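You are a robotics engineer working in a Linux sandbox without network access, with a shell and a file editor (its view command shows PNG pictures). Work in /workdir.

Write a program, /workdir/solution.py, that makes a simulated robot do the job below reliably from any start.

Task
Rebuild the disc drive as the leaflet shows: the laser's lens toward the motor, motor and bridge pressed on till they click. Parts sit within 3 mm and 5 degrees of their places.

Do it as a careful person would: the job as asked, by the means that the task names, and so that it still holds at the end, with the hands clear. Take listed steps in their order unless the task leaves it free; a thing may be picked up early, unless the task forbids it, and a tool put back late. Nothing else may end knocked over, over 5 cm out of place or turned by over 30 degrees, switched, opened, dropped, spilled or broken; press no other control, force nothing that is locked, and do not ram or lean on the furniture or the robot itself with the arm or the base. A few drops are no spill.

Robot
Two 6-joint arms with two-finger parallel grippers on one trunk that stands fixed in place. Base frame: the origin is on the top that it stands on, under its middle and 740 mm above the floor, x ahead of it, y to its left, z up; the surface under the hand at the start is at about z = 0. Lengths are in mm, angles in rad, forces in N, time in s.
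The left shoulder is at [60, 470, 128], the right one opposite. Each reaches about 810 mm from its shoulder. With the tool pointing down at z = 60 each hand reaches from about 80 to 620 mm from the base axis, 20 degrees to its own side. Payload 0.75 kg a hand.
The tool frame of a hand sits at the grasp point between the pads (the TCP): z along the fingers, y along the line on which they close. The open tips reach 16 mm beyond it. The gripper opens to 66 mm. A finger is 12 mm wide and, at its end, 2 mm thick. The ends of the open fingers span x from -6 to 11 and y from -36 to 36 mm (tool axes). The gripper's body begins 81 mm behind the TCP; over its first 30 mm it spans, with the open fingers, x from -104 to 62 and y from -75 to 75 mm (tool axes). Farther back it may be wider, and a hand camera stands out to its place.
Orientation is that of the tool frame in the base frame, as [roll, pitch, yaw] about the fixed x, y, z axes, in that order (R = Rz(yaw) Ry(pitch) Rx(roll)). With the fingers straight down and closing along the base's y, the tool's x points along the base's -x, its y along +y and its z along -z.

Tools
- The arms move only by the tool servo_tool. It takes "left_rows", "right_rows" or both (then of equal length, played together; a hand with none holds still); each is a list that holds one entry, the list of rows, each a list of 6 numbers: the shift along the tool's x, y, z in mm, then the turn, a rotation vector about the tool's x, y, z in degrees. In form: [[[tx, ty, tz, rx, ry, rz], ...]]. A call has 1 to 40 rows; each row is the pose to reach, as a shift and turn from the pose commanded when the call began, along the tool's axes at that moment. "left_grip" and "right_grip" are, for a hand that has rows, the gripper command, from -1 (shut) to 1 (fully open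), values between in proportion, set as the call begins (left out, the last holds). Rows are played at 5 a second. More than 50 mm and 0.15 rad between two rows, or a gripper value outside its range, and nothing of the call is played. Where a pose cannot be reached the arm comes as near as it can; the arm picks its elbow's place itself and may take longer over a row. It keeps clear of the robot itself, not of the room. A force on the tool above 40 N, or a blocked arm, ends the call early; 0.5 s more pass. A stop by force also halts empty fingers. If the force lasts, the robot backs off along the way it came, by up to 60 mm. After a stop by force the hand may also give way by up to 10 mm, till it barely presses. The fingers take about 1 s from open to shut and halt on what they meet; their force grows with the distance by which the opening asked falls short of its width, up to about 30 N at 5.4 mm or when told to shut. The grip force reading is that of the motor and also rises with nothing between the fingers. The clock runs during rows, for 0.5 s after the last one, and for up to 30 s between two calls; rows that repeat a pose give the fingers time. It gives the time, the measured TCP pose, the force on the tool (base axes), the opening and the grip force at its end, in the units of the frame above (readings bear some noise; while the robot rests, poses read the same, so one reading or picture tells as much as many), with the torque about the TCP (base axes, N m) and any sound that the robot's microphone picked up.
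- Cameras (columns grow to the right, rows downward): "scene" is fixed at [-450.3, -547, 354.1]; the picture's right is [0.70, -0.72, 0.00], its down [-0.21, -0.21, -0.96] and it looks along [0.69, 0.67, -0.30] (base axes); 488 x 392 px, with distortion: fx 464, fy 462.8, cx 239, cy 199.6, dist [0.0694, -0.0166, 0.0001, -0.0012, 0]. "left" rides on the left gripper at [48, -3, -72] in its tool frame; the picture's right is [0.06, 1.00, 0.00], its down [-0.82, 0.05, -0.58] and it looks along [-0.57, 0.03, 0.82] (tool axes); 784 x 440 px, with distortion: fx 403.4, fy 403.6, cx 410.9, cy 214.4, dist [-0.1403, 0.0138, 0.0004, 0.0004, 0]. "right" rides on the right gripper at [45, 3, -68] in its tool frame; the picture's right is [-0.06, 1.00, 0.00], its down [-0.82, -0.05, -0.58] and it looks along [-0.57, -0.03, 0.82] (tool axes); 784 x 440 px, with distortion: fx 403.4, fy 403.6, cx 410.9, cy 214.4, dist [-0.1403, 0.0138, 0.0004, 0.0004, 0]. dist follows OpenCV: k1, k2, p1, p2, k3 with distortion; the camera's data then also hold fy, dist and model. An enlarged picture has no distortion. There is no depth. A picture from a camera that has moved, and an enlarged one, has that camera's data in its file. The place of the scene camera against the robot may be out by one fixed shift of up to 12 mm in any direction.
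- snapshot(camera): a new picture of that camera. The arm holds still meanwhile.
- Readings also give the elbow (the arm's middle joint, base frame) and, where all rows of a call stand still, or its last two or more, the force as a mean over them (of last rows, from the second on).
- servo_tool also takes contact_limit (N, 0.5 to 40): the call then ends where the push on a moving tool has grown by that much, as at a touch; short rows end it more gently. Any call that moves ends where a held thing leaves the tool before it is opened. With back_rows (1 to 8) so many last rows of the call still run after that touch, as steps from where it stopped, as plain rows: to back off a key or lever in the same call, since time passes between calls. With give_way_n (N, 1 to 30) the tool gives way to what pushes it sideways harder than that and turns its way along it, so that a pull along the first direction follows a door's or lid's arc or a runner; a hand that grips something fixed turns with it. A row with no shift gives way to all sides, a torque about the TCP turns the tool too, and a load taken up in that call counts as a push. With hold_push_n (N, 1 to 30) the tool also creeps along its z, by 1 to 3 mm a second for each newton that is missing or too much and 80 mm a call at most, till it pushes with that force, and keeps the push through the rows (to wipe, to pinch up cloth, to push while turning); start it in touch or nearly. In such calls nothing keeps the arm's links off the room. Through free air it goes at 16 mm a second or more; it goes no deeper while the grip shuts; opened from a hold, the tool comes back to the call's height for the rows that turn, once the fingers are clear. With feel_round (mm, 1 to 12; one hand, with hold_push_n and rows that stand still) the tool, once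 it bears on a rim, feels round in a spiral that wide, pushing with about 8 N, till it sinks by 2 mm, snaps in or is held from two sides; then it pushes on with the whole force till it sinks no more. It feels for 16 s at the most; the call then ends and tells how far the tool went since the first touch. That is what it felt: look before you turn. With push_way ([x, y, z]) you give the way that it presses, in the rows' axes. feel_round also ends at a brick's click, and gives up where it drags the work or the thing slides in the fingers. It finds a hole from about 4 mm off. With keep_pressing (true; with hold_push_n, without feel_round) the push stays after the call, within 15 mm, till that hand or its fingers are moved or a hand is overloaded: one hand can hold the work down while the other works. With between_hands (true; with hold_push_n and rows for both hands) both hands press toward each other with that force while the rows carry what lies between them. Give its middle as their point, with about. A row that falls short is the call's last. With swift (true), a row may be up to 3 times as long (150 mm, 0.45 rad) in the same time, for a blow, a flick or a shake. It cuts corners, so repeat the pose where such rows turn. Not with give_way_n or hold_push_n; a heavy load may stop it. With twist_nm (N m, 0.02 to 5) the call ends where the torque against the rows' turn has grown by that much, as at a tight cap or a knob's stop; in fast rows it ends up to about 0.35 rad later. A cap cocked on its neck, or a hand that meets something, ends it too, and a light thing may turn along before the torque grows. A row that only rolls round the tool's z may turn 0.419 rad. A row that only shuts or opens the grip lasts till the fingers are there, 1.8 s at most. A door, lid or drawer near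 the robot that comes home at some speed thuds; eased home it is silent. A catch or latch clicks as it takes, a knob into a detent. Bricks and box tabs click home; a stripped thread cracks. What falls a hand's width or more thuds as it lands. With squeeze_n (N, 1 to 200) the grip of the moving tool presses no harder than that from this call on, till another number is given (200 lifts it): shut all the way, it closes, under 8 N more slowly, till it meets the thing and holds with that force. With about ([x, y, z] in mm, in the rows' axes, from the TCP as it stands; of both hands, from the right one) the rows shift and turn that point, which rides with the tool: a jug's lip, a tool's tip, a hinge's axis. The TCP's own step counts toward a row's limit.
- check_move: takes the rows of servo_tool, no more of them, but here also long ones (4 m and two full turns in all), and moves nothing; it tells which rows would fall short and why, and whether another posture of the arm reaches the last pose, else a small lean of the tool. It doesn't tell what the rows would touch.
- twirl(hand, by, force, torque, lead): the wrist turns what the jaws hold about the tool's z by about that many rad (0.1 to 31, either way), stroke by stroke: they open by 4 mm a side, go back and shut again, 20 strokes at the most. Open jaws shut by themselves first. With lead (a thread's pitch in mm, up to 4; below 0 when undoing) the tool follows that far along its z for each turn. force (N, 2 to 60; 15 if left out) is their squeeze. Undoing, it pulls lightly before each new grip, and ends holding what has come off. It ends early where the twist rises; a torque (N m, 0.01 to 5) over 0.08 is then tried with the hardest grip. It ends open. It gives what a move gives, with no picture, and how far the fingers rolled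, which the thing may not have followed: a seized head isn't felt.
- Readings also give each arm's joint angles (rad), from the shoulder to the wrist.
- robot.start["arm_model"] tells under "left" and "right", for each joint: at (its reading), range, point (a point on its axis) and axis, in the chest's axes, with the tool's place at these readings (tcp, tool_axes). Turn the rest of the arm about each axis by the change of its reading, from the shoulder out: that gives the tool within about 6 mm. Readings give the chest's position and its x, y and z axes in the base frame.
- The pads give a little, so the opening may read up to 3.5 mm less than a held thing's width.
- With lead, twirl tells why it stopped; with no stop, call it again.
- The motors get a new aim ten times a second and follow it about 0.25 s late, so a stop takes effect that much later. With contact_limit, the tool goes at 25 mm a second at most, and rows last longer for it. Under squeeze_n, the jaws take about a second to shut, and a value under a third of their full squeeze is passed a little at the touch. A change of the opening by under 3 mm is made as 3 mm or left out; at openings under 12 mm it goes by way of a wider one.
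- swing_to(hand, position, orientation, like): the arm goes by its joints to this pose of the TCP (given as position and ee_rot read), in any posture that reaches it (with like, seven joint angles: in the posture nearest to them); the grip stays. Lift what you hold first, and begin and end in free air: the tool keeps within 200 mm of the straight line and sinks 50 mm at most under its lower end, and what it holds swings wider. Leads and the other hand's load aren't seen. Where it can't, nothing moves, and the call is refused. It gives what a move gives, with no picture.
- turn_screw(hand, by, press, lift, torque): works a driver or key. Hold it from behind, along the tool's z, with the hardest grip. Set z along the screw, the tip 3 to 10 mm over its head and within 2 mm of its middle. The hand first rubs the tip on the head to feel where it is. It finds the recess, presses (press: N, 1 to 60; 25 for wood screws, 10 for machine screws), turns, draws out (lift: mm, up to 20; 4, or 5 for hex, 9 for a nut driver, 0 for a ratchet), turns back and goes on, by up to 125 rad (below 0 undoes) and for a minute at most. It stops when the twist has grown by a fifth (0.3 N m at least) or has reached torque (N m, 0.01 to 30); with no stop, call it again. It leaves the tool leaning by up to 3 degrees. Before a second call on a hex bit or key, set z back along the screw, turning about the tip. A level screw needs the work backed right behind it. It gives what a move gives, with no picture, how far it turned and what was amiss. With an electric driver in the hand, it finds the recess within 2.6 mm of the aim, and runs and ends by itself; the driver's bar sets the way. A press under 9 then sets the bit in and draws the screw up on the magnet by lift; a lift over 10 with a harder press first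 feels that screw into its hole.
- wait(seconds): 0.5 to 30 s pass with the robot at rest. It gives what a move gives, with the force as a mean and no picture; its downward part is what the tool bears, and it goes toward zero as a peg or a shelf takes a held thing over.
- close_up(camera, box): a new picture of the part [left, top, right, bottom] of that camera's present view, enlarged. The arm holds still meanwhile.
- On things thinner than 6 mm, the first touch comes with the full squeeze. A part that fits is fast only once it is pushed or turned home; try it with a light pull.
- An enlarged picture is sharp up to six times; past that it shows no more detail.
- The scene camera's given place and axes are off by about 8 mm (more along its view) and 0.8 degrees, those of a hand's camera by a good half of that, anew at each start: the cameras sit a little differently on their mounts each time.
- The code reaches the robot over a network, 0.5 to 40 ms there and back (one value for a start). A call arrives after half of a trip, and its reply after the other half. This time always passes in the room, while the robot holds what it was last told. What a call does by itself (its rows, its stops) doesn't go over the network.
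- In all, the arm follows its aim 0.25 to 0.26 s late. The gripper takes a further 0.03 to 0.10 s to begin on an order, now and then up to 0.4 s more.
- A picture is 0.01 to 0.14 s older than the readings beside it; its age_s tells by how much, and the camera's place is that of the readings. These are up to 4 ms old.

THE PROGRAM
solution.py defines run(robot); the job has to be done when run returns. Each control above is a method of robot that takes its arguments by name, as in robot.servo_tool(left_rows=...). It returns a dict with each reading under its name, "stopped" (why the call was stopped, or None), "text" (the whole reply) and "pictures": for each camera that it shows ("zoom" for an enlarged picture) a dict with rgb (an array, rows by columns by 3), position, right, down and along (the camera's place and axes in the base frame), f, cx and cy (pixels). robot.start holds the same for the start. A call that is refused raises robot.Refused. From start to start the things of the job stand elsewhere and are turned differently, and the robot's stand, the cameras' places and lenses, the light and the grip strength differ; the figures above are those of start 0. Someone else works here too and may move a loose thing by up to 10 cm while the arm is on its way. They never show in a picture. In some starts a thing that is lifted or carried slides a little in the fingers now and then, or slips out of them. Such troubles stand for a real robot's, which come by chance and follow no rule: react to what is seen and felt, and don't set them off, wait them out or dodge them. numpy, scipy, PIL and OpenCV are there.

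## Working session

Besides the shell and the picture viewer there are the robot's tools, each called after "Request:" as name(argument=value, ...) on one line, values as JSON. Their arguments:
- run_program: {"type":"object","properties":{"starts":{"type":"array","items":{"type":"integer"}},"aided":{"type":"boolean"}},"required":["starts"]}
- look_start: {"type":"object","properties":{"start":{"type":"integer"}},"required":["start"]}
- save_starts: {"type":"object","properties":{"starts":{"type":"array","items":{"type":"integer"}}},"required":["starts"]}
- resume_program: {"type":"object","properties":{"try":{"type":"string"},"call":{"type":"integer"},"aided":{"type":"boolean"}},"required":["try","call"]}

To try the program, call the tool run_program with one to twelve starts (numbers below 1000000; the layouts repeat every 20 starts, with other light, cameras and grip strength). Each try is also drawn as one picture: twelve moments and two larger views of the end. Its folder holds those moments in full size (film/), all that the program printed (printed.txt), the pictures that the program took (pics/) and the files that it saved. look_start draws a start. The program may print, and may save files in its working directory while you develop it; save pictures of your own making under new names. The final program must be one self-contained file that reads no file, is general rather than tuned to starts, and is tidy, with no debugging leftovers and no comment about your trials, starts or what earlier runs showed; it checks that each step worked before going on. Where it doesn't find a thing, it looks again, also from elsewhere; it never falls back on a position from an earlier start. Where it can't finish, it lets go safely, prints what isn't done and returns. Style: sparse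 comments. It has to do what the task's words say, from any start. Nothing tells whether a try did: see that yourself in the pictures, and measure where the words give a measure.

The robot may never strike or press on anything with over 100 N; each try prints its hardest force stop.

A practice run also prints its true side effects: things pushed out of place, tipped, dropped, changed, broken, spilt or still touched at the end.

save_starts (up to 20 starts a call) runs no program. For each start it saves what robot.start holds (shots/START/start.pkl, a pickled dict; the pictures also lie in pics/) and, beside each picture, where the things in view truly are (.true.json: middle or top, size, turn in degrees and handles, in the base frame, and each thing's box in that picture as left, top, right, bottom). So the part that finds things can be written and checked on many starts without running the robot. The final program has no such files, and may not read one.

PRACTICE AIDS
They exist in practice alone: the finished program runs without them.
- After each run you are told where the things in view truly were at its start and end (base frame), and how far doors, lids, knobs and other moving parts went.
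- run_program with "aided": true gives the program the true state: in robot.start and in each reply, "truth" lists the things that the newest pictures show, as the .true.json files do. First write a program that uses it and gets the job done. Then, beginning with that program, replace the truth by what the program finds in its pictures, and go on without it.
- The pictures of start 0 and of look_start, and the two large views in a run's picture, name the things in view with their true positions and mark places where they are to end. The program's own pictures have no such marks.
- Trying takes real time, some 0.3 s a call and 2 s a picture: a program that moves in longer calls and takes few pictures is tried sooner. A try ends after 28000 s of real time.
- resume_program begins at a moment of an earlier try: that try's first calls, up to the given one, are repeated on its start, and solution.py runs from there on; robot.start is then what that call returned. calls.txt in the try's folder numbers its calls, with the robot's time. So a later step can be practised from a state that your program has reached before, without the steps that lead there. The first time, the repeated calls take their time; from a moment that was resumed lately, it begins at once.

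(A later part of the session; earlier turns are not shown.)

```bash
cd /workdir; cat src/d_hand.py; cat src/b_parts.py
```

```text
from b_parts import *
from c_arm import *

# ---------------------------------------------------------------- hands and their cameras

TIP = np.array([2.8, 0.0, 16.0])
MODEL_NOISE = np.linalg.inv(belief(0.6, 0.2))


def finger_edges(opening):
    lines = []
    for s in SIDES:
        inner, outer, far, near_root, far_root = [(x, s * (opening / 2 + y), z) for x, y, z in (
            (7.64, 0.09, 16), (7.64, 1.65, 16), (-2.06, -0.13, 15.5), (13.66, 14.66, -14), (-20.14, 4.94, -34))]
        lines += [(outer, near_root), (inner, far), (far, far_root), (inner, outer)]
    return Shape(lines=lines, step=1.0)


def hand_solids(opening, stroke=0.0):
    """A finger over its closing stroke, its root, the camera and the body, as half spaces n . (x, |y|, z) <= d."""
    def box(x0, x1, y0, y1, z0, z1):
        return [(-1, 0, 0, -x0), (1, 0, 0, x1), (0, -1, 0, -y0), (0, 1, 0, y1), (0, 0, -1, -z0), (0, 0, 1, z1)]
    w = opening / 2
    finger = [(0, 0, 1, 16), (0, 0, -1, 81), (0, -1, -0.1, stroke - w - 1.5), (0, 1, 0.434, w + 8.6), (1, 0, 0.2, 10.9), (-1, 0, 0.365, 7.9)]
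    planes = np.array([finger, box(-35, 24.5, w + 3.5, w + 25, -81, -42.5), box(25, 80, -27, 27, -100, -56),
                       box(-104, 62, -75, 75, -150, -81)], float)
    return planes / np.linalg.norm(planes[..., :3], axis=-1, keepdims=True)


class View:
    """A picture with the camera's and the tool's pose in the bench frame."""

    def __init__(self, picture, camera, tool):
        self.picture, self.camera, self.tool = picture, camera, tool
        self.back = inv(camera)
        self.anchored, self.height_doubt = False, 3.0

    def shows(self, P, margin=3):
        return self.picture.shows(apply(self.back, P).reshape(-1, 3), margin)

    def blanked(self, clouds):
        """The same view with these sets of points painted out."""
        view = copy(self)
        view.picture, covered = copy(self.picture), np.uint8(self.picture.covered)
        for C in (apply(self.back, cloud) for cloud in clouds):
            if C[:, 2].max() > 20:
                cv2.fillConvexPoly(covered, cv2.convexHull(np.int32(self.picture.project(C[C[:, 2] > 20]))), 1)
        view.picture.covered = covered > 0
        return view

    def occluders(self, things):
        return [(thing.kind.shape, self.back @ thing.T, 0.6) for thing in things]


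class Hand(Arm):
    """An arm in the bench frame. What it sees of the bench calibrates its joints; its fingers calibrate its camera."""

    def __init__(self, robot, side):
        super().__init__(robot, side)
        first = Picture(robot.start["pictures"][side])
        self.given_mount = self.mount = inv(self.read) @ first.given
        self.finger_fits = []
        u, v = np.meshgrid(np.arange(1.5, first.width, 4), np.arange(1.5, first.height, 4))
        self.rays = first.rays(np.dstack([u, v])).reshape(*u.shape, 3)
        self.votes = np.zeros((len(CASTS) - 1,) * 2)
        first.covered = self._cover(first)
        first.balance(self.votes, first.cast[2])
        self.cast, self.open_picture = first.cast, first
        # The bench's pose, the joints' offsets, the tool's offset, and the give of shoulder and elbow.
        self.expected = np.r_[275.0, np.zeros(19)]
        self.spread = np.r_[90, 90, 4, np.radians([0.3, 0.3, 2] + [2.2] * 6), [1.5] * 3, np.radians([0.5] * 3 + [0.8] * 2)]
        self.x, self.covariance = self.expected.copy(), np.diag(self.spread ** 2)
        self.sightings = []
        self.anchor, self.residual = np.eye(4), np.zeros(6)
        self.barred, self.faults = [], 0

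    def offsets(self, q, x):
        return x[6:12] + np.r_[0, x[18:] * levers(q), 0, 0, 0]

    def model(self, q, x):
        return inv(moved(np.eye(4), x[:6])) @ self.forward(q + self.offsets(q, x)) @ moved(np.eye(4), x[12:18]) @ self.mount

    def local(self, camera):
        """What the last sighting showed beyond the model; it holds only nearby."""
        return self.residual * np.exp(-np.sum((gap(camera, self.anchor) * [1, 1, 1, 150, 150, 150]) ** 2) / 150 ** 2)

    def camera(self):
        C = self.model(self.q, self.x)
        return moved(C, self.local(C))

    def tool(self):
        return self.camera() @ inv(self.mount)

    def from_base(self):
        return inv(moved(np.eye(4), self.x[:6]))

    def posture(self, T):
        """The joint readings at which the tool is at T, or None if it can't get there."""
        C = T @ self.mount
        C = moved(C, -self.local(C))
        wanted = moved(np.eye(4), self.x[:6]) @ C @ inv(moved(np.eye(4), self.x[12:18]) @ self.mount)
        true = self.joints(wanted)
        q = true - self.offsets(true - self.offsets(true, self.x), self.x)
        return q if true[2] > 0.3 and (q > LOWEST).all() and (q < HIGHEST).all() else None

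    def reading(self, T):
        q = self.posture(T)
        if q is None:
            raise NoWay("a pose is out of reach")
        return self.forward(q)

    def bear(self, force, point):
        """Bears straight down with so many newtons at a point of the tool. The joints are soft, so each is led by its share."""
        heights = jacobian(lambda q: apply(self.model(q, self.x) @ inv(self.mount), point)[2:], self.q)[0]
        torques = -force * heights / 1000
        self.way = np.clip(torques, -1, 1)
        last, aim = self.command, self.forward(self.q + self.lead(self.q) + torques / STIFFNESS)
        n = 1 + int(np.linalg.norm(gap(aim, last)[:3]) / 6)
        return self.play([moved(last, gap(aim, last) * min(k / n, 1)) for k in range(1, n + 3)])

    def feel(self, force, width):
        """Lets the tool down and feels round under a light push until it sinks."""
        down = unit(gap(self.reading(raised(self.tool(), -10)), self.reading(self.tool()))[:3])
        self.play([self.command] * 5, hold_push_n=force, feel_round=width, push_way=(down @ self.command[:3, :3]).round(4).tolist())
        note("felt", self.stopped and self.stopped[25:90], self.force)  #dev
        self.command = self.read
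        if not self.stopped:
            # Only a stop makes the commanded pose known again.
            self.carry_on(np.r_[30 * down, 0, 0, 0], 2.5, contact_limit=3)
            note("synced", self.stopped and self.stopped[:60], self.force)  #dev

    def bar(self, T, width=0.15):
        """Keeps later plans away from a pose that could not be reached."""
        self.barred += [(q, width) for q in [self.posture(T)] if q is not None]

    def doubt(self):
        """The covariance of the camera's pose."""
        C = self.model(self.q, self.x)
        J = jacobian(lambda x: gap(self.model(self.q, x), C), self.x)
        return 2 * J @ self.covariance @ J.T + MODEL_NOISE

    def viewpoint(self, target, R, distance, above=16.0):
        """The tool pose with orientation R that shows the target so many degrees above the picture's middle."""
        ray = np.array([0, -np.sin(np.radians(above)), np.cos(np.radians(above))])
        return pose(R, target - R @ apply(self.mount, ray * distance))

    def look(self, things=(), holding=None):
        """Takes a picture; things may hide the bench, and so may the held (kind, pose in the tool frame)."""
        picture = Picture(self.robot.snapshot(camera=self.side)["pictures"][self.side])
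        self.read = picture.given @ inv(self.given_mount)
        self.q = self.joints(self.read)
        if len(self.finger_fits) < 3 and self.opening > 60:
            self._find_fingers(picture)
        picture.covered = self._cover(picture)
        picture.balance(self.votes, self.cast[2])
        self.cast = picture.cast
        others = [(thing.kind.shape, inv(self.camera()) @ thing.T, 1.0) for thing in things]
        if holding:
            others.append((holding[0].shape, inv(self.mount) @ holding[1], 1.5))
        anchored = self._find_bench(picture, others)
        view = View(picture, self.camera(), self.tool())
        view.anchored, view.height_doubt = anchored, min(np.sqrt(self.doubt()[2, 2]), 4.0)
        if "NOTES" in globals(): NOTES.append(("view", len(LOG) - 1, self.side, view.camera, self.mount, self.opening, self.cast, anchored, view.height_doubt, [(t.kind.name, t.T, bool(t.seat), t.quality) for t in things]))  #dev
        return view

    def _find_fingers(self, picture):
        edges, guess, prior = finger_edges(self.opening), inv(self.given_mount), belief(6, 0.3)
        starts = [inv(self.mount)] if self.finger_fits else [
            locate(picture, edges, moved(guess, np.r_[0, 0, d, 0, 0, 0]), prior, 50, tries=2).T for d in (-12, -6, 0, 6, 12)]
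        fit = max((refine(picture, edges, T, guess, prior, scales=(10, 6, 4, 2.5, 1.8)) for T in starts), key=lambda f: f.score)
        note("fingers", self.side, round(fit.score, 2), inv(fit.T)[:3, 3].round(2))  #dev
        if fit.score > 0.72:
            self.finger_fits.append((fit.score, gap(inv(fit.T), self.given_mount)))
            scores, shifts = zip(*self.finger_fits)
            self.mount = moved(self.given_mount, np.average(shifts, 0, np.array(scores) ** 12))

    def _cover(self, picture):
        covered = np.zeros(self.rays.shape[:2], bool)
        for s in SIDES:
            eye, d = self.mount[:3, 3] * [1, s, 1], self.rays @ self.mount[:3, :3].T * [1, s, 1]
            for planes in hand_solids(self.opening)[:2]:
                rate = d @ planes[:, :3].T
                t = (planes[:, 3] - planes[:, :3] @ eye) / rate
                covered |= np.where(rate < 0, t, 0).max(-1) < np.where(rate > 0, t, np.inf).min(-1)
        covered = cv2.resize(np.uint8(covered), (picture.width, picture.height), interpolation=cv2.INTER_NEAREST)
        return cv2.dilate(covered, np.ones((9, 9))) > 0

    def _find_bench(self, picture, others):
        guess = inv(self.camera())
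        A = jacobian(lambda x: gap(inv(moved(inv(guess), x)), guess), np.zeros(6))
        doubt = A @ self.doubt() @ A.T
        prior = np.linalg.inv(doubt)
        shift = np.sqrt(np.trace(doubt[:2, :2]))
        pixels = shift * picture.f / max(guess[2, 3], 150)
        if pixels > 22 and picture.shows(apply(guess, CHASSIS.cloud)).mean() < 0.3:
            return False
        if pixels > 22:
            fit = self._search_chassis(picture, guess, min(2.5 * shift, 170))
            if fit.score > 0.45:
                fit = refine(picture, BENCH, fit.T, guess, prior / 4, others, (3, 1.8))
        elif pixels > 2:
            fit = locate(picture, BENCH, guess, prior, min(3 * pixels, 45), others, tries=2)
        else:
            fit = refine(picture, BENCH, guess, guess, prior, others)
        if len(self.sightings) < 5 or fit.score < 0.6:
            shaken = shake(picture, BENCH, fit.T if fit.count else guess, others, 8 if len(self.sightings) < 5 or fit.score < 0.45 else 2)
            if shaken.score > fit.score + 0.04:
                note("shaken", round(fit.score, 2), round(shaken.score, 2))  #dev
                fit = fittest([fit, refine(picture, BENCH, shaken.T, guess, prior / 4, others, (3, 1.8))])
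        note("bench", self.side, round(pixels, 1), round(fit.score, 2), fit.count, gap(inv(fit.T), inv(guess))[:3].round(1))  #dev
        if fit.score < 0.45 or fit.count < 60:
            return False
        A = jacobian(lambda x: gap(inv(moved(inv(fit.T), x)), fit.T), np.zeros(6))
        H = A.T @ fit.information @ A
        sighting = (self.q, inv(fit.T), H @ np.linalg.inv(np.eye(6) + MODEL_NOISE @ H))
        self.sightings.append(sighting)
        self._calibrate()
        if fit.score > 0.6 and fit.count > 400 and np.linalg.norm(gap(inv(fit.T), self.model(self.q, self.x))[:3]) > 4:
            note("recalibrating")  #dev
            self.sightings = [(q, seen, W / 50) for q, seen, W in self.sightings[-5:-1]] + [sighting]
            self._calibrate()
        self.anchor = self.model(self.q, self.x)
        self.residual = gap(inv(fit.T), self.anchor)
        return True

    def _search_chassis(self, picture, guess, reach):
        starts = [guess]
        for reach in (reach, 12):
            middle = starts[0]
            poses = [middle @ pose(spin(a)) for a in (-9, -4.5, 0, 4.5, 9)]
            poses = [moved(T, np.r_[T[:3, 3] * k, 0, 0, 0]) for T in poses for k in (0, -0.07, 0.07)]
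            starts = [T for _, T in match(picture, CHASSIS, poses, reach)[:3]]
        fits = [locate(picture, CHASSIS, T, belief(20, 5), 14, tries=1) for T in starts]
        return max((refine(picture, CHASSIS, f.T, f.T, belief(20, 5), scales=(8, 5, 3, 1.8)) for f in fits), key=lambda f: f.score)

    def _calibrate(self):
        for _ in range(4 if len(self.sightings) < 6 else 1):
            H = np.diag(self.spread ** -2.0)
            g = H @ (self.x - self.expected)
            for q, seen, W in self.sightings[:6] + self.sightings[6:][-30:]:
                miss = gap(self.model(q, self.x), seen)
                J = jacobian(lambda x: gap(self.model(q, x), seen), self.x)
                if len(self.sightings) > 5:
                    W = W / (1 + miss @ W @ miss / 40)
                H += J.T @ W @ J
                g += J.T @ W @ miss
            self.covariance = np.linalg.inv(H)
            self.x = self.x - self.covariance @ g
from a_vision import *

# ---------------------------------------------------------------- the drive
# The bench frame lies on the table under the middle of the chassis, x toward the leaflet.
# A part's own frame lies in the middle of its underside, with the bench's axes once it is fitted.

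FLOOR, STANDS, DECK_LEVEL, TOWER_TOP = 11.3, 16.0, 23.2, 50.0
POSTS = [(48, 42), (-48, 42), (48, 2), (-48, 2)]
PINS = {"small gear": (-15.5, -46), "large gear": (-46, -46)}
SIDES = (-1, 1)


def span(side, a, b):
    return sorted((side * a, side * b))


def loop(corners):
    return list(zip(corners, corners[1:] + corners[:1]))


def oblong(x0, x1, y0, y1, z):
    return loop([(x0, y0, z), (x1, y0, z), (x1, y1, z), (x0, y1, z)])


def chassis_shape(with_board):
    solids = [(-75, 75, -85, 85, 8, FLOOR, GREY), (73, 75, -85, 85, FLOOR, 20, DARK), (-75, -72, -85, 85, 8, 24, DARK),
              (24, 68, -78, -24, FLOOR, 12.8, GREEN), (48, -58, 9.9, 12.8, 25.5, GREY)]
    rings = []
    for s in SIDES:
        solids += [(-72, 75, *span(s, 83, 85), FLOOR, 20, DARK), (-31.8, -8.2, *span(s, 72.5, 82.9), FLOOR, TOWER_TOP, DARK),
                   (-20, s * 77.6, 2.4, TOWER_TOP, 57.4, DARK)]
        rings += [(-20, s * 77.6, 1, 59)]
        for t in SIDES:
            solids += [(*span(t, 75.6, 83.7), *span(s, 50, 93.7), 8, 14, DARK), (*span(t, 45, 75.6), *span(s, 85.6, 93.7), 8, 14, DARK)]
    solids += [(x, y, 2.45, FLOOR, 30, GREY) for x, y in POSTS] + [(x, y, 1.9, FLOOR, 23.3, GREY) for x, y in PINS.values()]
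    rings += [(x, y, 1, 32) for x, y in POSTS] + [(x, y, 0.8, 25.3) for x, y in PINS.values()]
    if with_board:
        solids += [(-150, 150, -340, 340, 0, 8, BOARD), (-50, 139, 14.5, 8, 15.5, DARK)]
        solids += [(x - 4, x + 4, 195, 265, 8, STANDS, DARK) for x in (-84, -16)] + [(56, 114, y - 4, y + 4, 8, STANDS, DARK) for y in (168, 272)]
    return Shape(solids, rings=rings)


def gear_shape(teeth, root, tip, paint):
    corners = [(spin(360 * k / teeth) @ [r, y, 5]).tolist() for k in range(teeth)
               for r, y in ((root, -1.15), (tip, -0.55), (tip, 0.55), (root, 1.15))]
    shape = Shape([(0, 0, 7, 5, 17, paint)], [(0, 0, root + 0.5, 0, 4.9, paint)], [(0, 0, 2.4, 16.3), (0, 0, 2.4, 0)] * 2, loop(corners), 0.8)
    # The hole is countersunk, so the hub's top doesn't hide it.
    shape.rounds[0, 4] = 16.3
    return shape


CHASSIS, BENCH = chassis_shape(False), chassis_shape(True)


class Kind:
    """A sort of part. grips: (direction of closing in degrees, width); tips: fingertip heights, the best first;
    period: the turn after which it looks the same (0 if it is round); size: its radius seen from above;
    rim: the height at which it is widest."""

    def __init__(self, name, shape, size, grips, tips, period=0, count=1, squeeze=200):
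        self.name, self.shape, self.size = name, shape, size
        self.grips, self.tips, self.period, self.count, self.squeeze = grips, tips, period, count, squeeze
        self.round = period < 90
        self.large = size > 25
        radii = np.hypot(*shape.cloud[:, :2].T)
        self.rim = np.percentile(shape.cloud[radii > radii.max() - 2, 2], [0, 100]).mean()
        self.depths = (0, -2, 2, -4, 4, -6, 6) if self.large else (0, -2, 2)

    def phases(self, T):
        """A gear's pose for each way that its teeth may stand."""
        return [T @ pose(spin(a)) for a in (range(0, self.period, 4) if 0 < self.period < 90 else [0])]


DAMPER = Kind("damper", Shape([(0, 0, 7, 0, 12, YELLOW)], rings=[(0, 0, 3.75, 12), (0, 0, 3.75, 0)], step=0.8),
              8, [(0, 14)], (3.5, 5.5, 7.5), count=4, squeeze=5)
SMALL_GEAR = Kind("small gear", gear_shape(18, 10.5, 12.5, RED), 12, [(0, 14)], (8.5, 10.5, 12.5), period=20)
LARGE_GEAR = Kind("large gear", gear_shape(30, 17, 19, WHITE), 18, [(0, 14)], (8.5, 10.5, 12.5), period=12)
DECK = Kind("deck", Shape(
    [(-56, 56, -28, 28, 0, 3.75, DARK), (-20, 0, 16.6, 3.75, 8.75, WHITE)] + [(-37.8, 40.1, *span(s, 25.6, 28), 3.75, 10.55, DARK) for s in SIDES],
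    [(0, 44, *span(s, 20.3, 23.8), 5, 8, DARK) for s in SIDES] + [(10.45, 39.9, *span(s, 16.35, 19.6), 3.75, 7.26, WHITE) for s in SIDES]
    + [(-20, 0, 14.75, 3.75, 8.77, DARK), (10.45, 13.7, -19.6, 19.6, 3.75, 7.26, WHITE), (36.5, 39.9, -19.6, 19.6, 3.75, 7.26, WHITE)],
    [(s * 48, t * 20, 3.1, 3.75) for s in SIDES for t in SIDES] + [(-20, 0, 14.75, 8.76)],
    oblong(13.7, 36.5, -16.35, 16.35, 7.3) + [((x, -18, 8.8), (x, 18, 8.8)) for x in (10.45, 39.9)], 1.5),
    28, [(90, 56)], (1.0, 3.5, 6.5), period=360)
MOTOR = Kind("motor", Shape(
    [(0, 0, 13.15, 0, 12.55, BRASS), (0, 0, 13.55, 12.55, 15.85, DARK)], [(0, 0, 7.35, 15.85, 17, DARK), (0, 0, 4, 17, 19.8, DARK)],
    [(0, 0, 7.38, 15.95)], step=1), 14, [(0, 27)], (7.5, 9.5, 11.0))
LASER = Kind("laser block", Shape(
    [(-10.7, 10.7, -15.85, 15.85, 0, 15.7, GREY)], [(3, 10.65, -13.08, 13.08, 15.7, 15.8, ORANGE), (-4.97, 0, 4.4, 15.7, 15.8, BLUE)],
    [(-4.97, 0, 4.51, 16.07)], oblong(3, 10.65, -13.08, 13.08, 15.85), 2.6, stress=6), 15, [(0, 22), (90, 32)], (7.5, 9.0, 11.0), period=360)
BRIDGE = Kind("bridge", Shape(
    [(-20, 20, -85, 85, 0, 6.3, BLUE)] + [(*span(s, 17.75, 20), -68, 68, 6.3, 11.4, BLUE) for s in SIDES],
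    rings=[(0, s * 77.6, 3, 6.3) for s in SIDES], step=1.5, bores=[(0, 22.3, 11.95, 0, 6.3)]), 26, [(0, 40)], (1.0, 3.5, 6.5), period=360)
CLAMP = Kind("disc clamp", Shape(
    [(0, 0, 10.9, 0, 6.1, WHITE), (0, 0, 15.2, 6.1, 8.7, WHITE), (0, 0, 9, 8.7, 19.7, WHITE)], [(0, 0, 6.05, 19.7, 20, DARK)],
    [(0, 0, 6.08, 20.3)], step=1), 15, [(0, 18)], (11.5, 13.5, 15.5))
KINDS = [DAMPER, SMALL_GEAR, LARGE_GEAR, DECK, MOTOR, LASER, BRIDGE, CLAMP]


class Seat:
    """Where a part goes. depth: how far it sinks from first touch; base: the seat of the part that carries it;
    clicks: it has to be pressed home."""

    def __init__(self, kind, place, depth, base=None, clicks=False):
        self.kind, self.T, self.depth, self.base, self.clicks = kind, pose(p=place), depth, base, clicks
        self.part = None


def leaflet_steps():
    deck = Seat(DECK, (0, 22, DECK_LEVEL), 9)
    bridge = Seat(BRIDGE, (-20, 0, TOWER_TOP), 9, clicks=True)
    return [Seat(DAMPER, (x, y, FLOOR), 20.7) for x, y in POSTS] + [
        Seat(SMALL_GEAR, (*PINS["small gear"], FLOOR), 14), Seat(LARGE_GEAR, (*PINS["large gear"], FLOOR), 14), deck,
        Seat(MOTOR, (-20, 22, DECK_LEVEL + 3.75), 5, deck, clicks=True), Seat(LASER, (25.1, 22, DECK_LEVEL + 3.75), 5, deck), bridge,
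        Seat(CLAMP, (-20, 22, TOWER_TOP - 1), 7.5, bridge)]
```

```bash
cd /workdir; cat src/a_vision.py
```

```text
import re
from copy import copy
from itertools import islice

import cv2
import numpy as np
from scipy.spatial.transform import Rotation

UP = np.array([0.0, 0.0, 1.0])


# ---------------------------------------------------------------- poses

def pose(R=None, p=(0, 0, 0)):
    T = np.eye(4)
    if R is not None:
        T[:3, :3] = R
    T[:3, 3] = p
    return T


def inv(T):
    return pose(T[:3, :3].T, -T[:3, :3].T @ T[:3, 3])


def rot(vector):
    return cv2.Rodrigues(np.asarray(vector, float))[0]


def rotvec(R):
    v = np.array([R[2, 1] - R[1, 2], R[0, 2] - R[2, 0], R[1, 0] - R[0, 1]]) / 2
    sine = np.sqrt(v @ v)
    return v * np.arctan2(sine, (R[0, 0] + R[1, 1] + R[2, 2] - 1) / 2) / (sine + 1e-15)


def spin(degrees):
    return rot(UP * np.radians(degrees))


def onto(a, b):
    """The least rotation that takes direction a to direction b."""
    axis = np.cross(a, b)
    return rot(unit(axis) * np.arctan2(np.linalg.norm(axis), a @ b))


def apply(T, P):
    return np.asarray(P, float) @ T[:3, :3].T + T[:3, 3]


def unit(v):
    return v / (np.linalg.norm(v, axis=-1, keepdims=True) + 1e-12)


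def moved(T, x):
    """T shifted by x[:3] and turned by x[3:] about its own origin, in the outer axes."""
    return pose(rot(x[3:]) @ T[:3, :3], T[:3, 3] + x[:3])


def raised(T, dz):
    return pose(T[:3, :3], T[:3, 3] + dz * UP)


def tilt(T):
    return np.degrees(np.arccos(np.clip(T[2, 2], -1, 1)))


def gap(A, B):
    """The x for which moved(B, x) is A."""
    return np.r_[A[:3, 3] - B[:3, 3], rotvec(A[:3, :3] @ B[:3, :3].T)]


def jacobian(f, x, h=1e-4):
    y = f(x)
    return np.array([(f(x + h * e) - y) / h for e in np.eye(len(x))]).T


# ---------------------------------------------------------------- colours

BOARD, TABLE, WHITE, GREY, DARK, YELLOW, BRASS, ORANGE, RED, BLUE, GREEN = range(11)

# Mean and spread of log(R/G), log(B/G) and of the log brightness against the board's.
HUES = np.array([
    [-0.21, 0.13, -0.10, 0.06, 0.06, 0.45], [-0.22, -0.15, -0.55, 0.06, 0.07, 0.45],
    [0.01, -0.04, 0.20, 0.06, 0.08, 0.28], [-0.01, 0.00, -0.50, 0.06, 0.07, 0.30],
    [-0.02, 0.00, -1.45, 0.08, 0.09, 0.45], [0.19, -1.25, -0.10, 0.09, 0.35, 0.45],
    [0.17, -0.55, -0.85, 0.12, 0.22, 0.45], [0.65, -1.10, 0.10, 0.18, 0.38, 0.40],
    [0.95, -0.08, -0.30, 0.30, 0.14, 0.50], [-0.55, 0.52, -0.10, 0.20, 0.14, 0.50],
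    [-0.85, -0.45, -0.60, 0.22, 0.12, 0.50]], np.float32)
CASTS = np.linspace(-0.4, 0.4, 81)

# What a paint may also look like in shade or glare.
LOOKS = np.eye(len(HUES), dtype=np.float32)
LOOKS[WHITE, GREY] = 0.6
LOOKS[GREY, [WHITE, DARK]] = 0.7, 0.8
LOOKS[DARK, GREY] = 0.6
LOOKS[YELLOW, BRASS] = 0.5
LOOKS[BRASS, [YELLOW, ORANGE, DARK]] = 0.6, 0.5, 0.4


def chroma(rgb):
    v = np.log(rgb.astype(np.float32) + 6)
    return np.stack([v[..., 0] - v[..., 1], v[..., 2] - v[..., 1], v.max(-1)], -1)


# ---------------------------------------------------------------- shapes

class Shape:
    """Solids, and the edges that they show.

    solids: boxes (x0, x1, y0, y1, z0, z1, paint) and upright cylinders (x, y, radius, z0, z1, paint);
    blanks: solids whose edges are not used; rings: level circles (x, y, radius, z); lines: pairs of points;
    bores: upright holes (x, y, radius, z0, z1) right through it; stress: how much more the rings and lines count.
    """

    def __init__(self, solids=(), blanks=(), rings=(), lines=(), step=2.0, bores=(), stress=1):
        boxes, rounds = ([s for s in list(solids) + list(blanks) if len(s) == n] for n in (7, 6))
        self.boxes = np.array(boxes, float).reshape(-1, 7)[:, :6]
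        self.rounds = np.array(rounds, float).reshape(-1, 6)[:, :5]
        self.paint = np.array([s[-1] for s in boxes + rounds], int)
        self.drums = [s[:5] for s in solids if len(s) == 6]
        self.step, self.bores = step, bores
        self.parts = []
        axes = np.eye(3)
        for ends in [np.reshape(s[:6], (3, 2)).astype(float) for s in solids if len(s) == 7]:
            for k in range(3):
                i, j = (k + 1) % 3, (k + 2) % 3
                for a in (0, 1):
                    for b in (0, 1):
                        p = axes[i] * ends[i, a] + axes[j] * ends[j, b]
                        self._line(p + axes[k] * ends[k, 0], p + axes[k] * ends[k, 1],
                                   axes[i] * (2 * a - 1), axes[j] * (2 * b - 1))
        for x, y, r, z0, z1 in self.drums:
            self._circle(x, y, r, z1, UP, True)
            self._circle(x, y, r, z0, -UP, True)
        for x, y, r, z0, z1 in bores:
            self._circle(x, y, r, z1, UP, False)
            self._circle(x, y, r, z0, UP, False)
        self.step /= stress
        for x, y, r, z in rings:
            self._circle(x, y, r, z, UP if z > 0 else -UP, False)
        for a, b in lines:
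            self._line(np.array(a, float), np.array(b, float), UP, -UP)
        self.points, self.tangents, self.face_a, self.face_b = [np.vstack(c) for c in zip(*self.parts)]
        cloud = [self.points]
        for x, y, r, z0, z1 in self.rounds:
            t = np.linspace(0, 2 * np.pi, int(2 * r) + 6, endpoint=False)
            cloud += [np.c_[x + r * np.cos(t), y + r * np.sin(t), z + 0 * t] for z in np.linspace(z0, z1, int((z1 - z0) / 4) + 2)]
            cloud += [np.c_[x + k * np.cos(t), y + k * np.sin(t), z1 + 0 * t] for k in np.arange(r - 3, 6, -3)]
        self.cloud = np.vstack(cloud)
        self.centre = (self.cloud.min(0) + self.cloud.max(0)) / 2
        self.radius = np.linalg.norm(self.cloud - self.centre, axis=1).max()

    def _spread(self, length, least=1):
        n = max(least, int(length / self.step + 0.37))
        return ((np.arange(n) + 0.5) / n)[:, None]

    def _line(self, a, b, face_a, face_b):
        length = np.linalg.norm(b - a)
        if length > 1.3 * self.step:
            P = a + self._spread(length) * (b - a)
            self.parts.append([P] + [np.tile(v, (len(P), 1)) for v in (unit(b - a), face_a, face_b)])

    def _circle(self, x, y, r, z, face, solid):
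        t = 2 * np.pi * self._spread(2 * np.pi * r, 8)
        out = np.hstack([np.cos(t), np.sin(t), 0 * t])
        flat = np.tile(face, (len(t), 1))
        self.parts.append([[x, y, z] + r * out, np.cross(UP, out), flat, out if solid else flat])

    def edges(self, eye):
        """Edge points, their directions, and which of them face the eye."""
        P, D = [self.points], [self.tangents]
        to_eye = unit(eye - self.points)
        facing = [np.maximum((to_eye * self.face_a).sum(1), (to_eye * self.face_b).sum(1)) > 0.03]
        for x, y, r, z0, z1 in self.drums:
            d = eye[:2] - [x, y]
            half = np.arccos(min(1.0, r / (np.hypot(*d) + 1e-9)))
            z = z0 + self._spread(z1 - z0) * (z1 - z0)
            steep = np.hypot(*d) > r + 0.15 * abs(eye[2] - z1) and z1 - z0 > self.step
            for a in np.arctan2(d[1], d[0]) + np.array([-half, half]):
                P.append([x + r * np.cos(a), y + r * np.sin(a), 0] + z * UP)
                D.append(np.tile(UP, (len(z), 1)))
                facing.append(np.full(len(z), steep))
        return np.vstack(P), np.vstack(D), np.concatenate(facing)

    def _entries(self, P, d, grow=0.0):
        """For each ray P + t d and each solid, grown by so much, the first t >= 0 inside it, or infinity."""
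        P, d = P.reshape(-1, 1, 3), d.reshape(-1, 1, 3)
        d = np.where(np.abs(d) < 1e-6, 1e-6, d)
        a = (self.boxes[:, 0::2] - grow - P) / d
        b = (self.boxes[:, 1::2] + grow - P) / d
        near, far = np.minimum(a, b).max(2), np.maximum(a, b).min(2)
        o = P[..., :2] - self.rounds[:, :2]
        a, b = (d[..., :2] ** 2).sum(2), (o * d[..., :2]).sum(2)
        half = np.sqrt(np.maximum(b * b - a * ((o * o).sum(2) - (self.rounds[:, 2] + grow) ** 2), 0))
        u = (self.rounds[:, 3] - grow - P[..., 2]) / d[..., 2]
        v = (self.rounds[:, 4] + grow - P[..., 2]) / d[..., 2]
        near = np.maximum(np.hstack([near, np.maximum((-b - half) / a, np.minimum(u, v))]), 0)
        far = np.hstack([far, np.minimum((-b + half) / a, np.maximum(u, v))])
        return np.where(near < far, near, np.inf)

    def hides(self, P, eye, grow=-0.08):
        hidden = (self._entries(P, eye - P, grow) < 1).any(1)
        for x, y, r, z0, z1 in self.bores:
            rims = [P + (eye - P) * np.maximum((z - P[:, 2:]) / (eye[2] - P[:, 2:]), 0) for z in (z0, z1)]
            low, high = (np.hypot(*(rim[:, :2] - [x, y]).T) for rim in rims)
            hidden &= (low > r + 0.05 - max(grow, 0)) | (high > r - 0.6 - grow) | (eye[2] < z1)
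        return hidden

    def cast(self, P, d):
        """The paint that each ray meets first (or -1), and how far along."""
        t = self._entries(P, d)
        return np.where(np.isfinite(t).any(1), self.paint[t.argmin(1)], -1), t.min(1)


# ---------------------------------------------------------------- pictures

class Picture:
    def __init__(self, data):
        self.rgb = np.ascontiguousarray(data["rgb"])
        self.height, self.width = self.rgb.shape[:2]
        self.f = float(data["f"])
        self.K = np.array([[self.f, 0, data["cx"]], [0, data.get("fy", self.f), data["cy"]], [0, 0, 1]])
        self.dist = np.array(data.get("dist", np.zeros(5)), float)
        axes = np.array([data["right"], data["down"], data["along"]], float).T
        self.given = pose(Rotation.from_matrix(axes).as_matrix(), data["position"])
        self.covered = np.zeros((self.height, self.width), bool)
        self.tone = cv2.GaussianBlur(np.sqrt(self.rgb.astype(np.float32) + 20) * 20, (0, 0), 0.7)
        soft = cv2.GaussianBlur(self.tone, (0, 0), 0.6)
        gx, gy = (cv2.Sobel(soft, cv2.CV_32F, *d) / 8 for d in ((1, 0), (0, 1)))
        self.slopes = np.dstack([(gx * gx).sum(2), (gx * gy).sum(2), (gy * gy).sum(2)])
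        self.cast = np.float32([0, 0, 5.2])

    def project(self, P):
        z = np.maximum(P[..., 2], 1.0)
        x, y = P[..., 0] / z, P[..., 1] / z
        k1, k2, p1, p2 = self.dist[:4]
        r2 = x * x + y * y
        g = 1 + k1 * np.minimum(r2, 2.5) + k2 * np.minimum(r2, 2.5) ** 2
        u = x * g + 2 * p1 * x * y + p2 * (r2 + 2 * x * x)
        v = y * g + p1 * (r2 + 2 * y * y) + 2 * p2 * x * y
        return np.stack([u * self.K[0, 0] + self.K[0, 2], v * self.K[1, 1] + self.K[1, 2]], -1)

    def rays(self, uv):
        uv = np.asarray(uv, float).reshape(-1, 1, 2)
        xy = cv2.undistortPointsIter(uv, self.K, self.dist, None, None, (cv2.TERM_CRITERIA_COUNT, 12, 0))[:, 0]
        return np.c_[xy, np.ones(len(xy))]

    def shows(self, P, margin=3):
        """Which points (camera frame) lie in the picture and not behind the fingers."""
        uv = self.project(P)
        ok = (P[:, 2] > 20) & (uv > margin).all(1) & (uv < [self.width - 1 - margin, self.height - 1 - margin]).all(1)
        u, v = np.round(uv[ok]).astype(int).T
        ok[ok] = ~self.covered[v, u]
        return ok

    def sample(self, image, uv):
        uv = uv.astype(np.float32)
        return cv2.remap(image, uv[..., 0], uv[..., 1], cv2.INTER_LINEAR, borderMode=cv2.BORDER_REPLICATE)

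    def balance(self, votes, exposure):
        """Takes the colour cast and the exposure from the board, the table and the paper.
        votes adds up what all of a camera's pictures tell of its cast."""
        F = chroma(cv2.blur(self.rgb, (3, 3))[::5, ::5][~self.covered[::5, ::5]])
        offsets = [F - HUES[k, :3] - [0, 0, 0.1] for k in (BOARD, TABLE, WHITE)]
        offsets = [o[o[:, 2] > 4.3] for o in offsets]
        for o in offsets:
            votes += np.sqrt(cv2.GaussianBlur(np.histogram2d(o[:, 0], o[:, 1], [CASTS, CASTS])[0], (0, 0), 1.5))
        self.cast = np.float32([*CASTS[list(np.unravel_index(votes.argmax(), votes.shape))], exposure])
        near = np.vstack([o[np.hypot(*(o - self.cast)[:, :2].T) < 0.06] for o in offsets[:2]])
        if len(near) > 300:
            self.cast = np.median(near, axis=0).astype(np.float32)

    def paints(self, P):
        """How well the picture shows each paint at a grid of points (camera frame)."""
        F = chroma(self.sample(self.rgb, self.project(P))) - self.cast
        p = (1 + (((F[..., None, :] - HUES[:, :3]) / HUES[:, 3:]) ** 2).sum(-1) / 6) ** -4.5
        p /= p.sum(-1, keepdims=True)
        return p @ LOOKS.T * self.shows(P.reshape(-1, 3), 1).reshape(*P.shape[:2], 1)


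def edgeness(S, nx, ny):
    """How plainly the structure tensors show an edge with this normal."""
    across = S[..., 0] * nx * nx + 2 * S[..., 1] * nx * ny + S[..., 2] * ny * ny
    total = S[..., 0] + S[..., 2] + 1e-3
    return across / (total + 50) * (across / total) ** 3


class Outline:
    """The edges of a shape that a picture should show, with the shape at T in the camera frame."""

    def __init__(self, picture, shape, T, others=(), whole=False):
        self.picture = picture
        eye = inv(T)[:3, 3]
        P, D, ok = shape.edges(eye)
        C = apply(T, P)
        ok &= picture.shows(C) | whole
        ok &= np.abs((D * unit(eye - P)).sum(1)) < 0.97
        ok[ok] = ~shape.hides(P[ok], eye)
        for other, at, grow in others:
            back = inv(at)
            ok[ok] = ~other.hides(apply(back, C[ok]), back[:3, 3], grow)
        self.P, self.D = P[ok], D[ok]

    def drawn(self, T):
        """Pixel places and unit normals."""
        uv = self.picture.project(apply(T, self.P))
        along = unit(self.picture.project(apply(T, self.P + 0.1 * self.D)) - uv)
        return uv, along[:, ::-1] * [-1, 1]

    def seek(self, T, reach, keep=4):
        """Finds the strongest image edges within reach (pixels) across each edge point."""
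        pic = self.picture
        uv, normal = self.drawn(T)
        along = normal[:, ::-1] * [-1, 1]
        s = np.arange(-reach - 1.5, reach + 1.6, 0.5)
        line = uv[:, None] + s[None, :, None] * normal[:, None]
        tone = sum(pic.sample(pic.tone, line + k * along[:, None]) for k in (-1.6, 0, 1.6)) / 3
        g = np.linalg.norm(tone[:, 3:] - tone[:, :-3], axis=2) / 1.5
        s = (s[3:] + s[:-3]) / 2
        a, b, c = g[:, :-2], g[:, 1:-1], g[:, 2:]
        strength = np.where((b > a) & (b >= c), b, 0)
        at = s[1:-1] + 0.25 * (a - c) / np.minimum(a - 2 * b + c, -1e-6)
        best = np.argsort(-strength, axis=1)[:, :keep]
        strength, at = np.take_along_axis(strength, best, 1), np.take_along_axis(at, best, 1)
        at = np.where(strength > 0, at, 0)
        self.weight = np.clip((strength - 3.0) / 7.0, 0, 1)
        found = uv[:, None] + at[..., None] * normal[:, None]
        self.found = pic.rays(found).reshape(len(uv), -1, 3)[..., :2]
        C = apply(T, self.P)
        D = self.D @ T[:3, :3].T
        flat = unit(D[:, :2] - C[:, :2] / C[:, 2:] * D[:, 2:])
        self.normal = flat[:, ::-1] * [-1, 1]

    def misfit(self, T, scale):
        """Residuals (pixels), weights and the Jacobian against moved(T, x)."""
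        C = apply(T, self.P)
        xy = C[:, :2] / C[:, 2:]
        f = self.picture.f
        r = f * ((xy[:, None] - self.found) * self.normal[:, None]).sum(2)
        w = self.weight * np.maximum(1 - (r / scale) ** 2, 0) ** 2
        pick = np.argmax(w, axis=1)[:, None]
        r, w = np.take_along_axis(r, pick, 1)[:, 0], np.take_along_axis(w, pick, 1)[:, 0]
        J = f * np.c_[self.normal, -(self.normal * xy).sum(1)] / C[:, 2:]
        return r, w, np.hstack([J, np.cross(C - T[:3, 3], J)])

    def slide(self, T, reach, count=3):
        """The best few shifts (pixels) of the whole outline, with their scores."""
        uv, n = self.drawn(T)
        uv, n = uv[::1 + len(uv) // 350], n[::1 + len(n) // 350]
        stride = 1.0 if reach < 25 else 2.0
        s = np.arange(-reach, reach + 0.1, stride)
        shifts = np.stack(np.meshgrid(s, s), -1).reshape(-1, 2)
        S = self.picture.sample(self.picture.slopes, uv[:, None] + shifts[None])
        score = edgeness(S, np.float32(n[:, :1]), np.float32(n[:, 1:])).mean(0).reshape(len(s), len(s))
        peaks = np.flatnonzero(score >= cv2.dilate(score, np.ones((3, 3), np.uint8)))
        peaks = peaks[np.argsort(-score.ravel()[peaks])[:count]]
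        return [(shifts[k], score.ravel()[k]) for k in peaks]


class Fit:
    """score: the share of the edges that were found; merit also weighs how telling they are, and the guess."""

    def __init__(self, T, score, merit, count, information):
        self.T, self.score, self.merit, self.count, self.information = T, score, merit, count, information


NO_FIT = Fit(np.eye(4), 0.0, -1.0, 0, np.zeros((6, 6)))


def fittest(fits):
    return max(fits, key=lambda fit: fit.merit, default=NO_FIT)


def belief(shift, turn):
    """Information matrix for a doubt of so many mm and degrees."""
    return np.diag(1 / np.r_[np.broadcast_to(shift, 3), np.radians(np.broadcast_to(turn, 3))] ** 2)


def turned(information, R):
    both = np.kron(np.eye(2), R[:3, :3])
    return both @ information @ both.T


def match(picture, shape, poses, reach):
    """Slides each pose (camera frame) across the line of sight to where the colours fit best.
    Gives (score, pose) pairs, the best first."""
    step = min(shape.radius / 9, 4.0)
    centre = apply(poses[0], shape.centre)
    u = unit(np.cross([0, 1, 0], centre))
    v = unit(np.cross(centre, u))
    inner, extra = int(shape.radius / step + 3.5), int(np.ceil(reach / step))
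    s = np.arange(-inner - extra, inner + extra + 1) * step
    grid = centre + s[None, :, None] * u + s[:, None, None] * v
    paints = np.unique(shape.paint)
    seen = np.ascontiguousarray(picture.paints(grid)[..., paints], np.float32)
    window = grid[extra:len(s) - extra, extra:len(s) - extra]
    found = []
    for T in poses:
        shift = apply(T, shape.centre) - centre
        paint = shape.cast(inv(T)[:3, 3], (window + shift) @ T[:3, :3])[0].reshape(window.shape[:2])
        rim = (cv2.dilate(np.uint8(paint >= 0), np.ones((5, 5))) > 0) & (paint < 0)
        masks = paint[..., None] == paints
        area = masks.sum((0, 1))
        share = np.sqrt(area) / (np.sqrt(area).sum() + 1e-9)
        kernel = share * (masks / np.maximum(area, 1) - rim[..., None] / max(rim.sum(), 1))
        _, score, _, (i, j) = cv2.minMaxLoc(cv2.matchTemplate(seen, np.float32(kernel), cv2.TM_CCORR))
        found.append((score, pose(T[:3, :3], T[:3, 3] - shift + step * ((i - extra) * u + (j - extra) * v))))
    return sorted(found, key=lambda pair: -pair[0])


def sweep(picture, shape, poses, reach):
    """Like match, but goes by the edges."""
    centre = apply(poses[0], shape.centre)
    middle, scale = picture.project(centre), centre[2] / picture.f
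    cell = max(shape.radius / 46 / scale, 1.0)
    extra, half = int(reach / scale / cell), int((1.5 * shape.radius + reach) / scale / cell)
    s = cell * np.arange(-half, half + 1)
    u, v = np.meshgrid(np.float32(middle[0] + s), np.float32(middle[1] + s))
    maps = []
    for a in np.arange(12) * np.pi / 12:
        edges = edgeness(picture.slopes, *np.float32([np.cos(a), np.sin(a)])) * ~picture.covered
        edges = cv2.GaussianBlur(cv2.dilate(edges, np.ones((int(cell + 0.5) * 2 + 1,) * 2)), (0, 0), 0.75 * cell)
        maps.append(cv2.remap(edges, u, v, cv2.INTER_LINEAR))
    found = []
    for T in poses:
        uv, n = (a[::1 + len(a) // 200] for a in Outline(picture, shape, T, whole=True).drawn(T))
        cells = np.clip(np.int32((uv - middle) / cell + half + 0.5), extra, 2 * half - extra)
        ways = np.int32(np.round(np.arctan2(n[:, 1], n[:, 0]) * 12 / np.pi)) % 12
        scores = sum(maps[k][j - extra:j + extra + 1, i - extra:i + extra + 1] for (i, j), k in zip(cells, ways))
        _, score, _, place = cv2.minMaxLoc(scores / len(ways))
        ray = picture.rays(middle + cell * (np.array(place) - extra))[0]
        found.append((score, moved(T, np.r_[ray * centre[2] - centre, 0, 0, 0])))
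    return sorted(found, key=lambda pair: -pair[0])


def refine(picture, shape, T, guess, prior, others=(), scales=(5, 3, 1.8)):
    """Pulls the shape's pose onto the picture's edges; prior is the information in the guess."""
    for scale in scales:
        outline = Outline(picture, shape, T, others)
        if len(outline.P) < 12:
            return NO_FIT
        outline.seek(T, scale + 2)
        noise = max(1.0, len(outline.P) / 150) * (scale / 3) ** 2
        for _ in range(5):
            r, w, J = outline.misfit(T, scale)
            H = J.T @ (J * w[:, None]) / noise
            T = moved(T, -np.linalg.solve(H + prior, J.T @ (w * r) / noise + prior @ gap(T, guess)))
    r, w, J = outline.misfit(T, scales[-1])
    leverage = (J * np.linalg.solve(J.T @ J / noise + prior, J.T).T).sum(1)
    strayed = gap(T, guess) @ prior @ gap(T, guess)
    return Fit(T, float(w.mean()), (w.mean() + np.average(w, weights=leverage)) / 2 - 0.004 * min(strayed, 25), len(w), H)


def locate(picture, shape, guess, prior, reach=12, others=(), tries=3, depths=(0,)):
    """Like refine, for a guess that may be off by reach pixels, and by these depths along the line of sight."""
    fits = []
    for depth in depths:
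        start = moved(guess, np.r_[depth * unit(apply(guess, shape.centre)), 0, 0, 0])
        outline = Outline(picture, shape, start, others)
        if len(outline.P) < 12:
            continue
        scale = np.median(apply(start, outline.P)[:, 2]) / picture.f
        for shift, _ in outline.slide(start, reach, tries):
            fits.append(refine(picture, shape, moved(start, np.r_[shift * scale, 0, 0, 0, 0]), guess, prior, others))
    return fittest(fits)


def shake(picture, shape, T, others, rounds):
    """Jolts a fit about and lets it settle again, to get it out of a false match."""
    loose, best, random = belief(30, 8), NO_FIT, np.random.default_rng(rounds)
    for k in range(rounds):
        best = fittest([best, refine(picture, shape, T, T, loose, others, (14, 9, 5, 3, 1.8))])
        if best is NO_FIT:
            break
        spread = np.linalg.cholesky(np.linalg.inv(best.information / 150 + loose))
        T = moved(best.T, spread @ random.normal(0, 1 + k % 2, 6))
    return best
```

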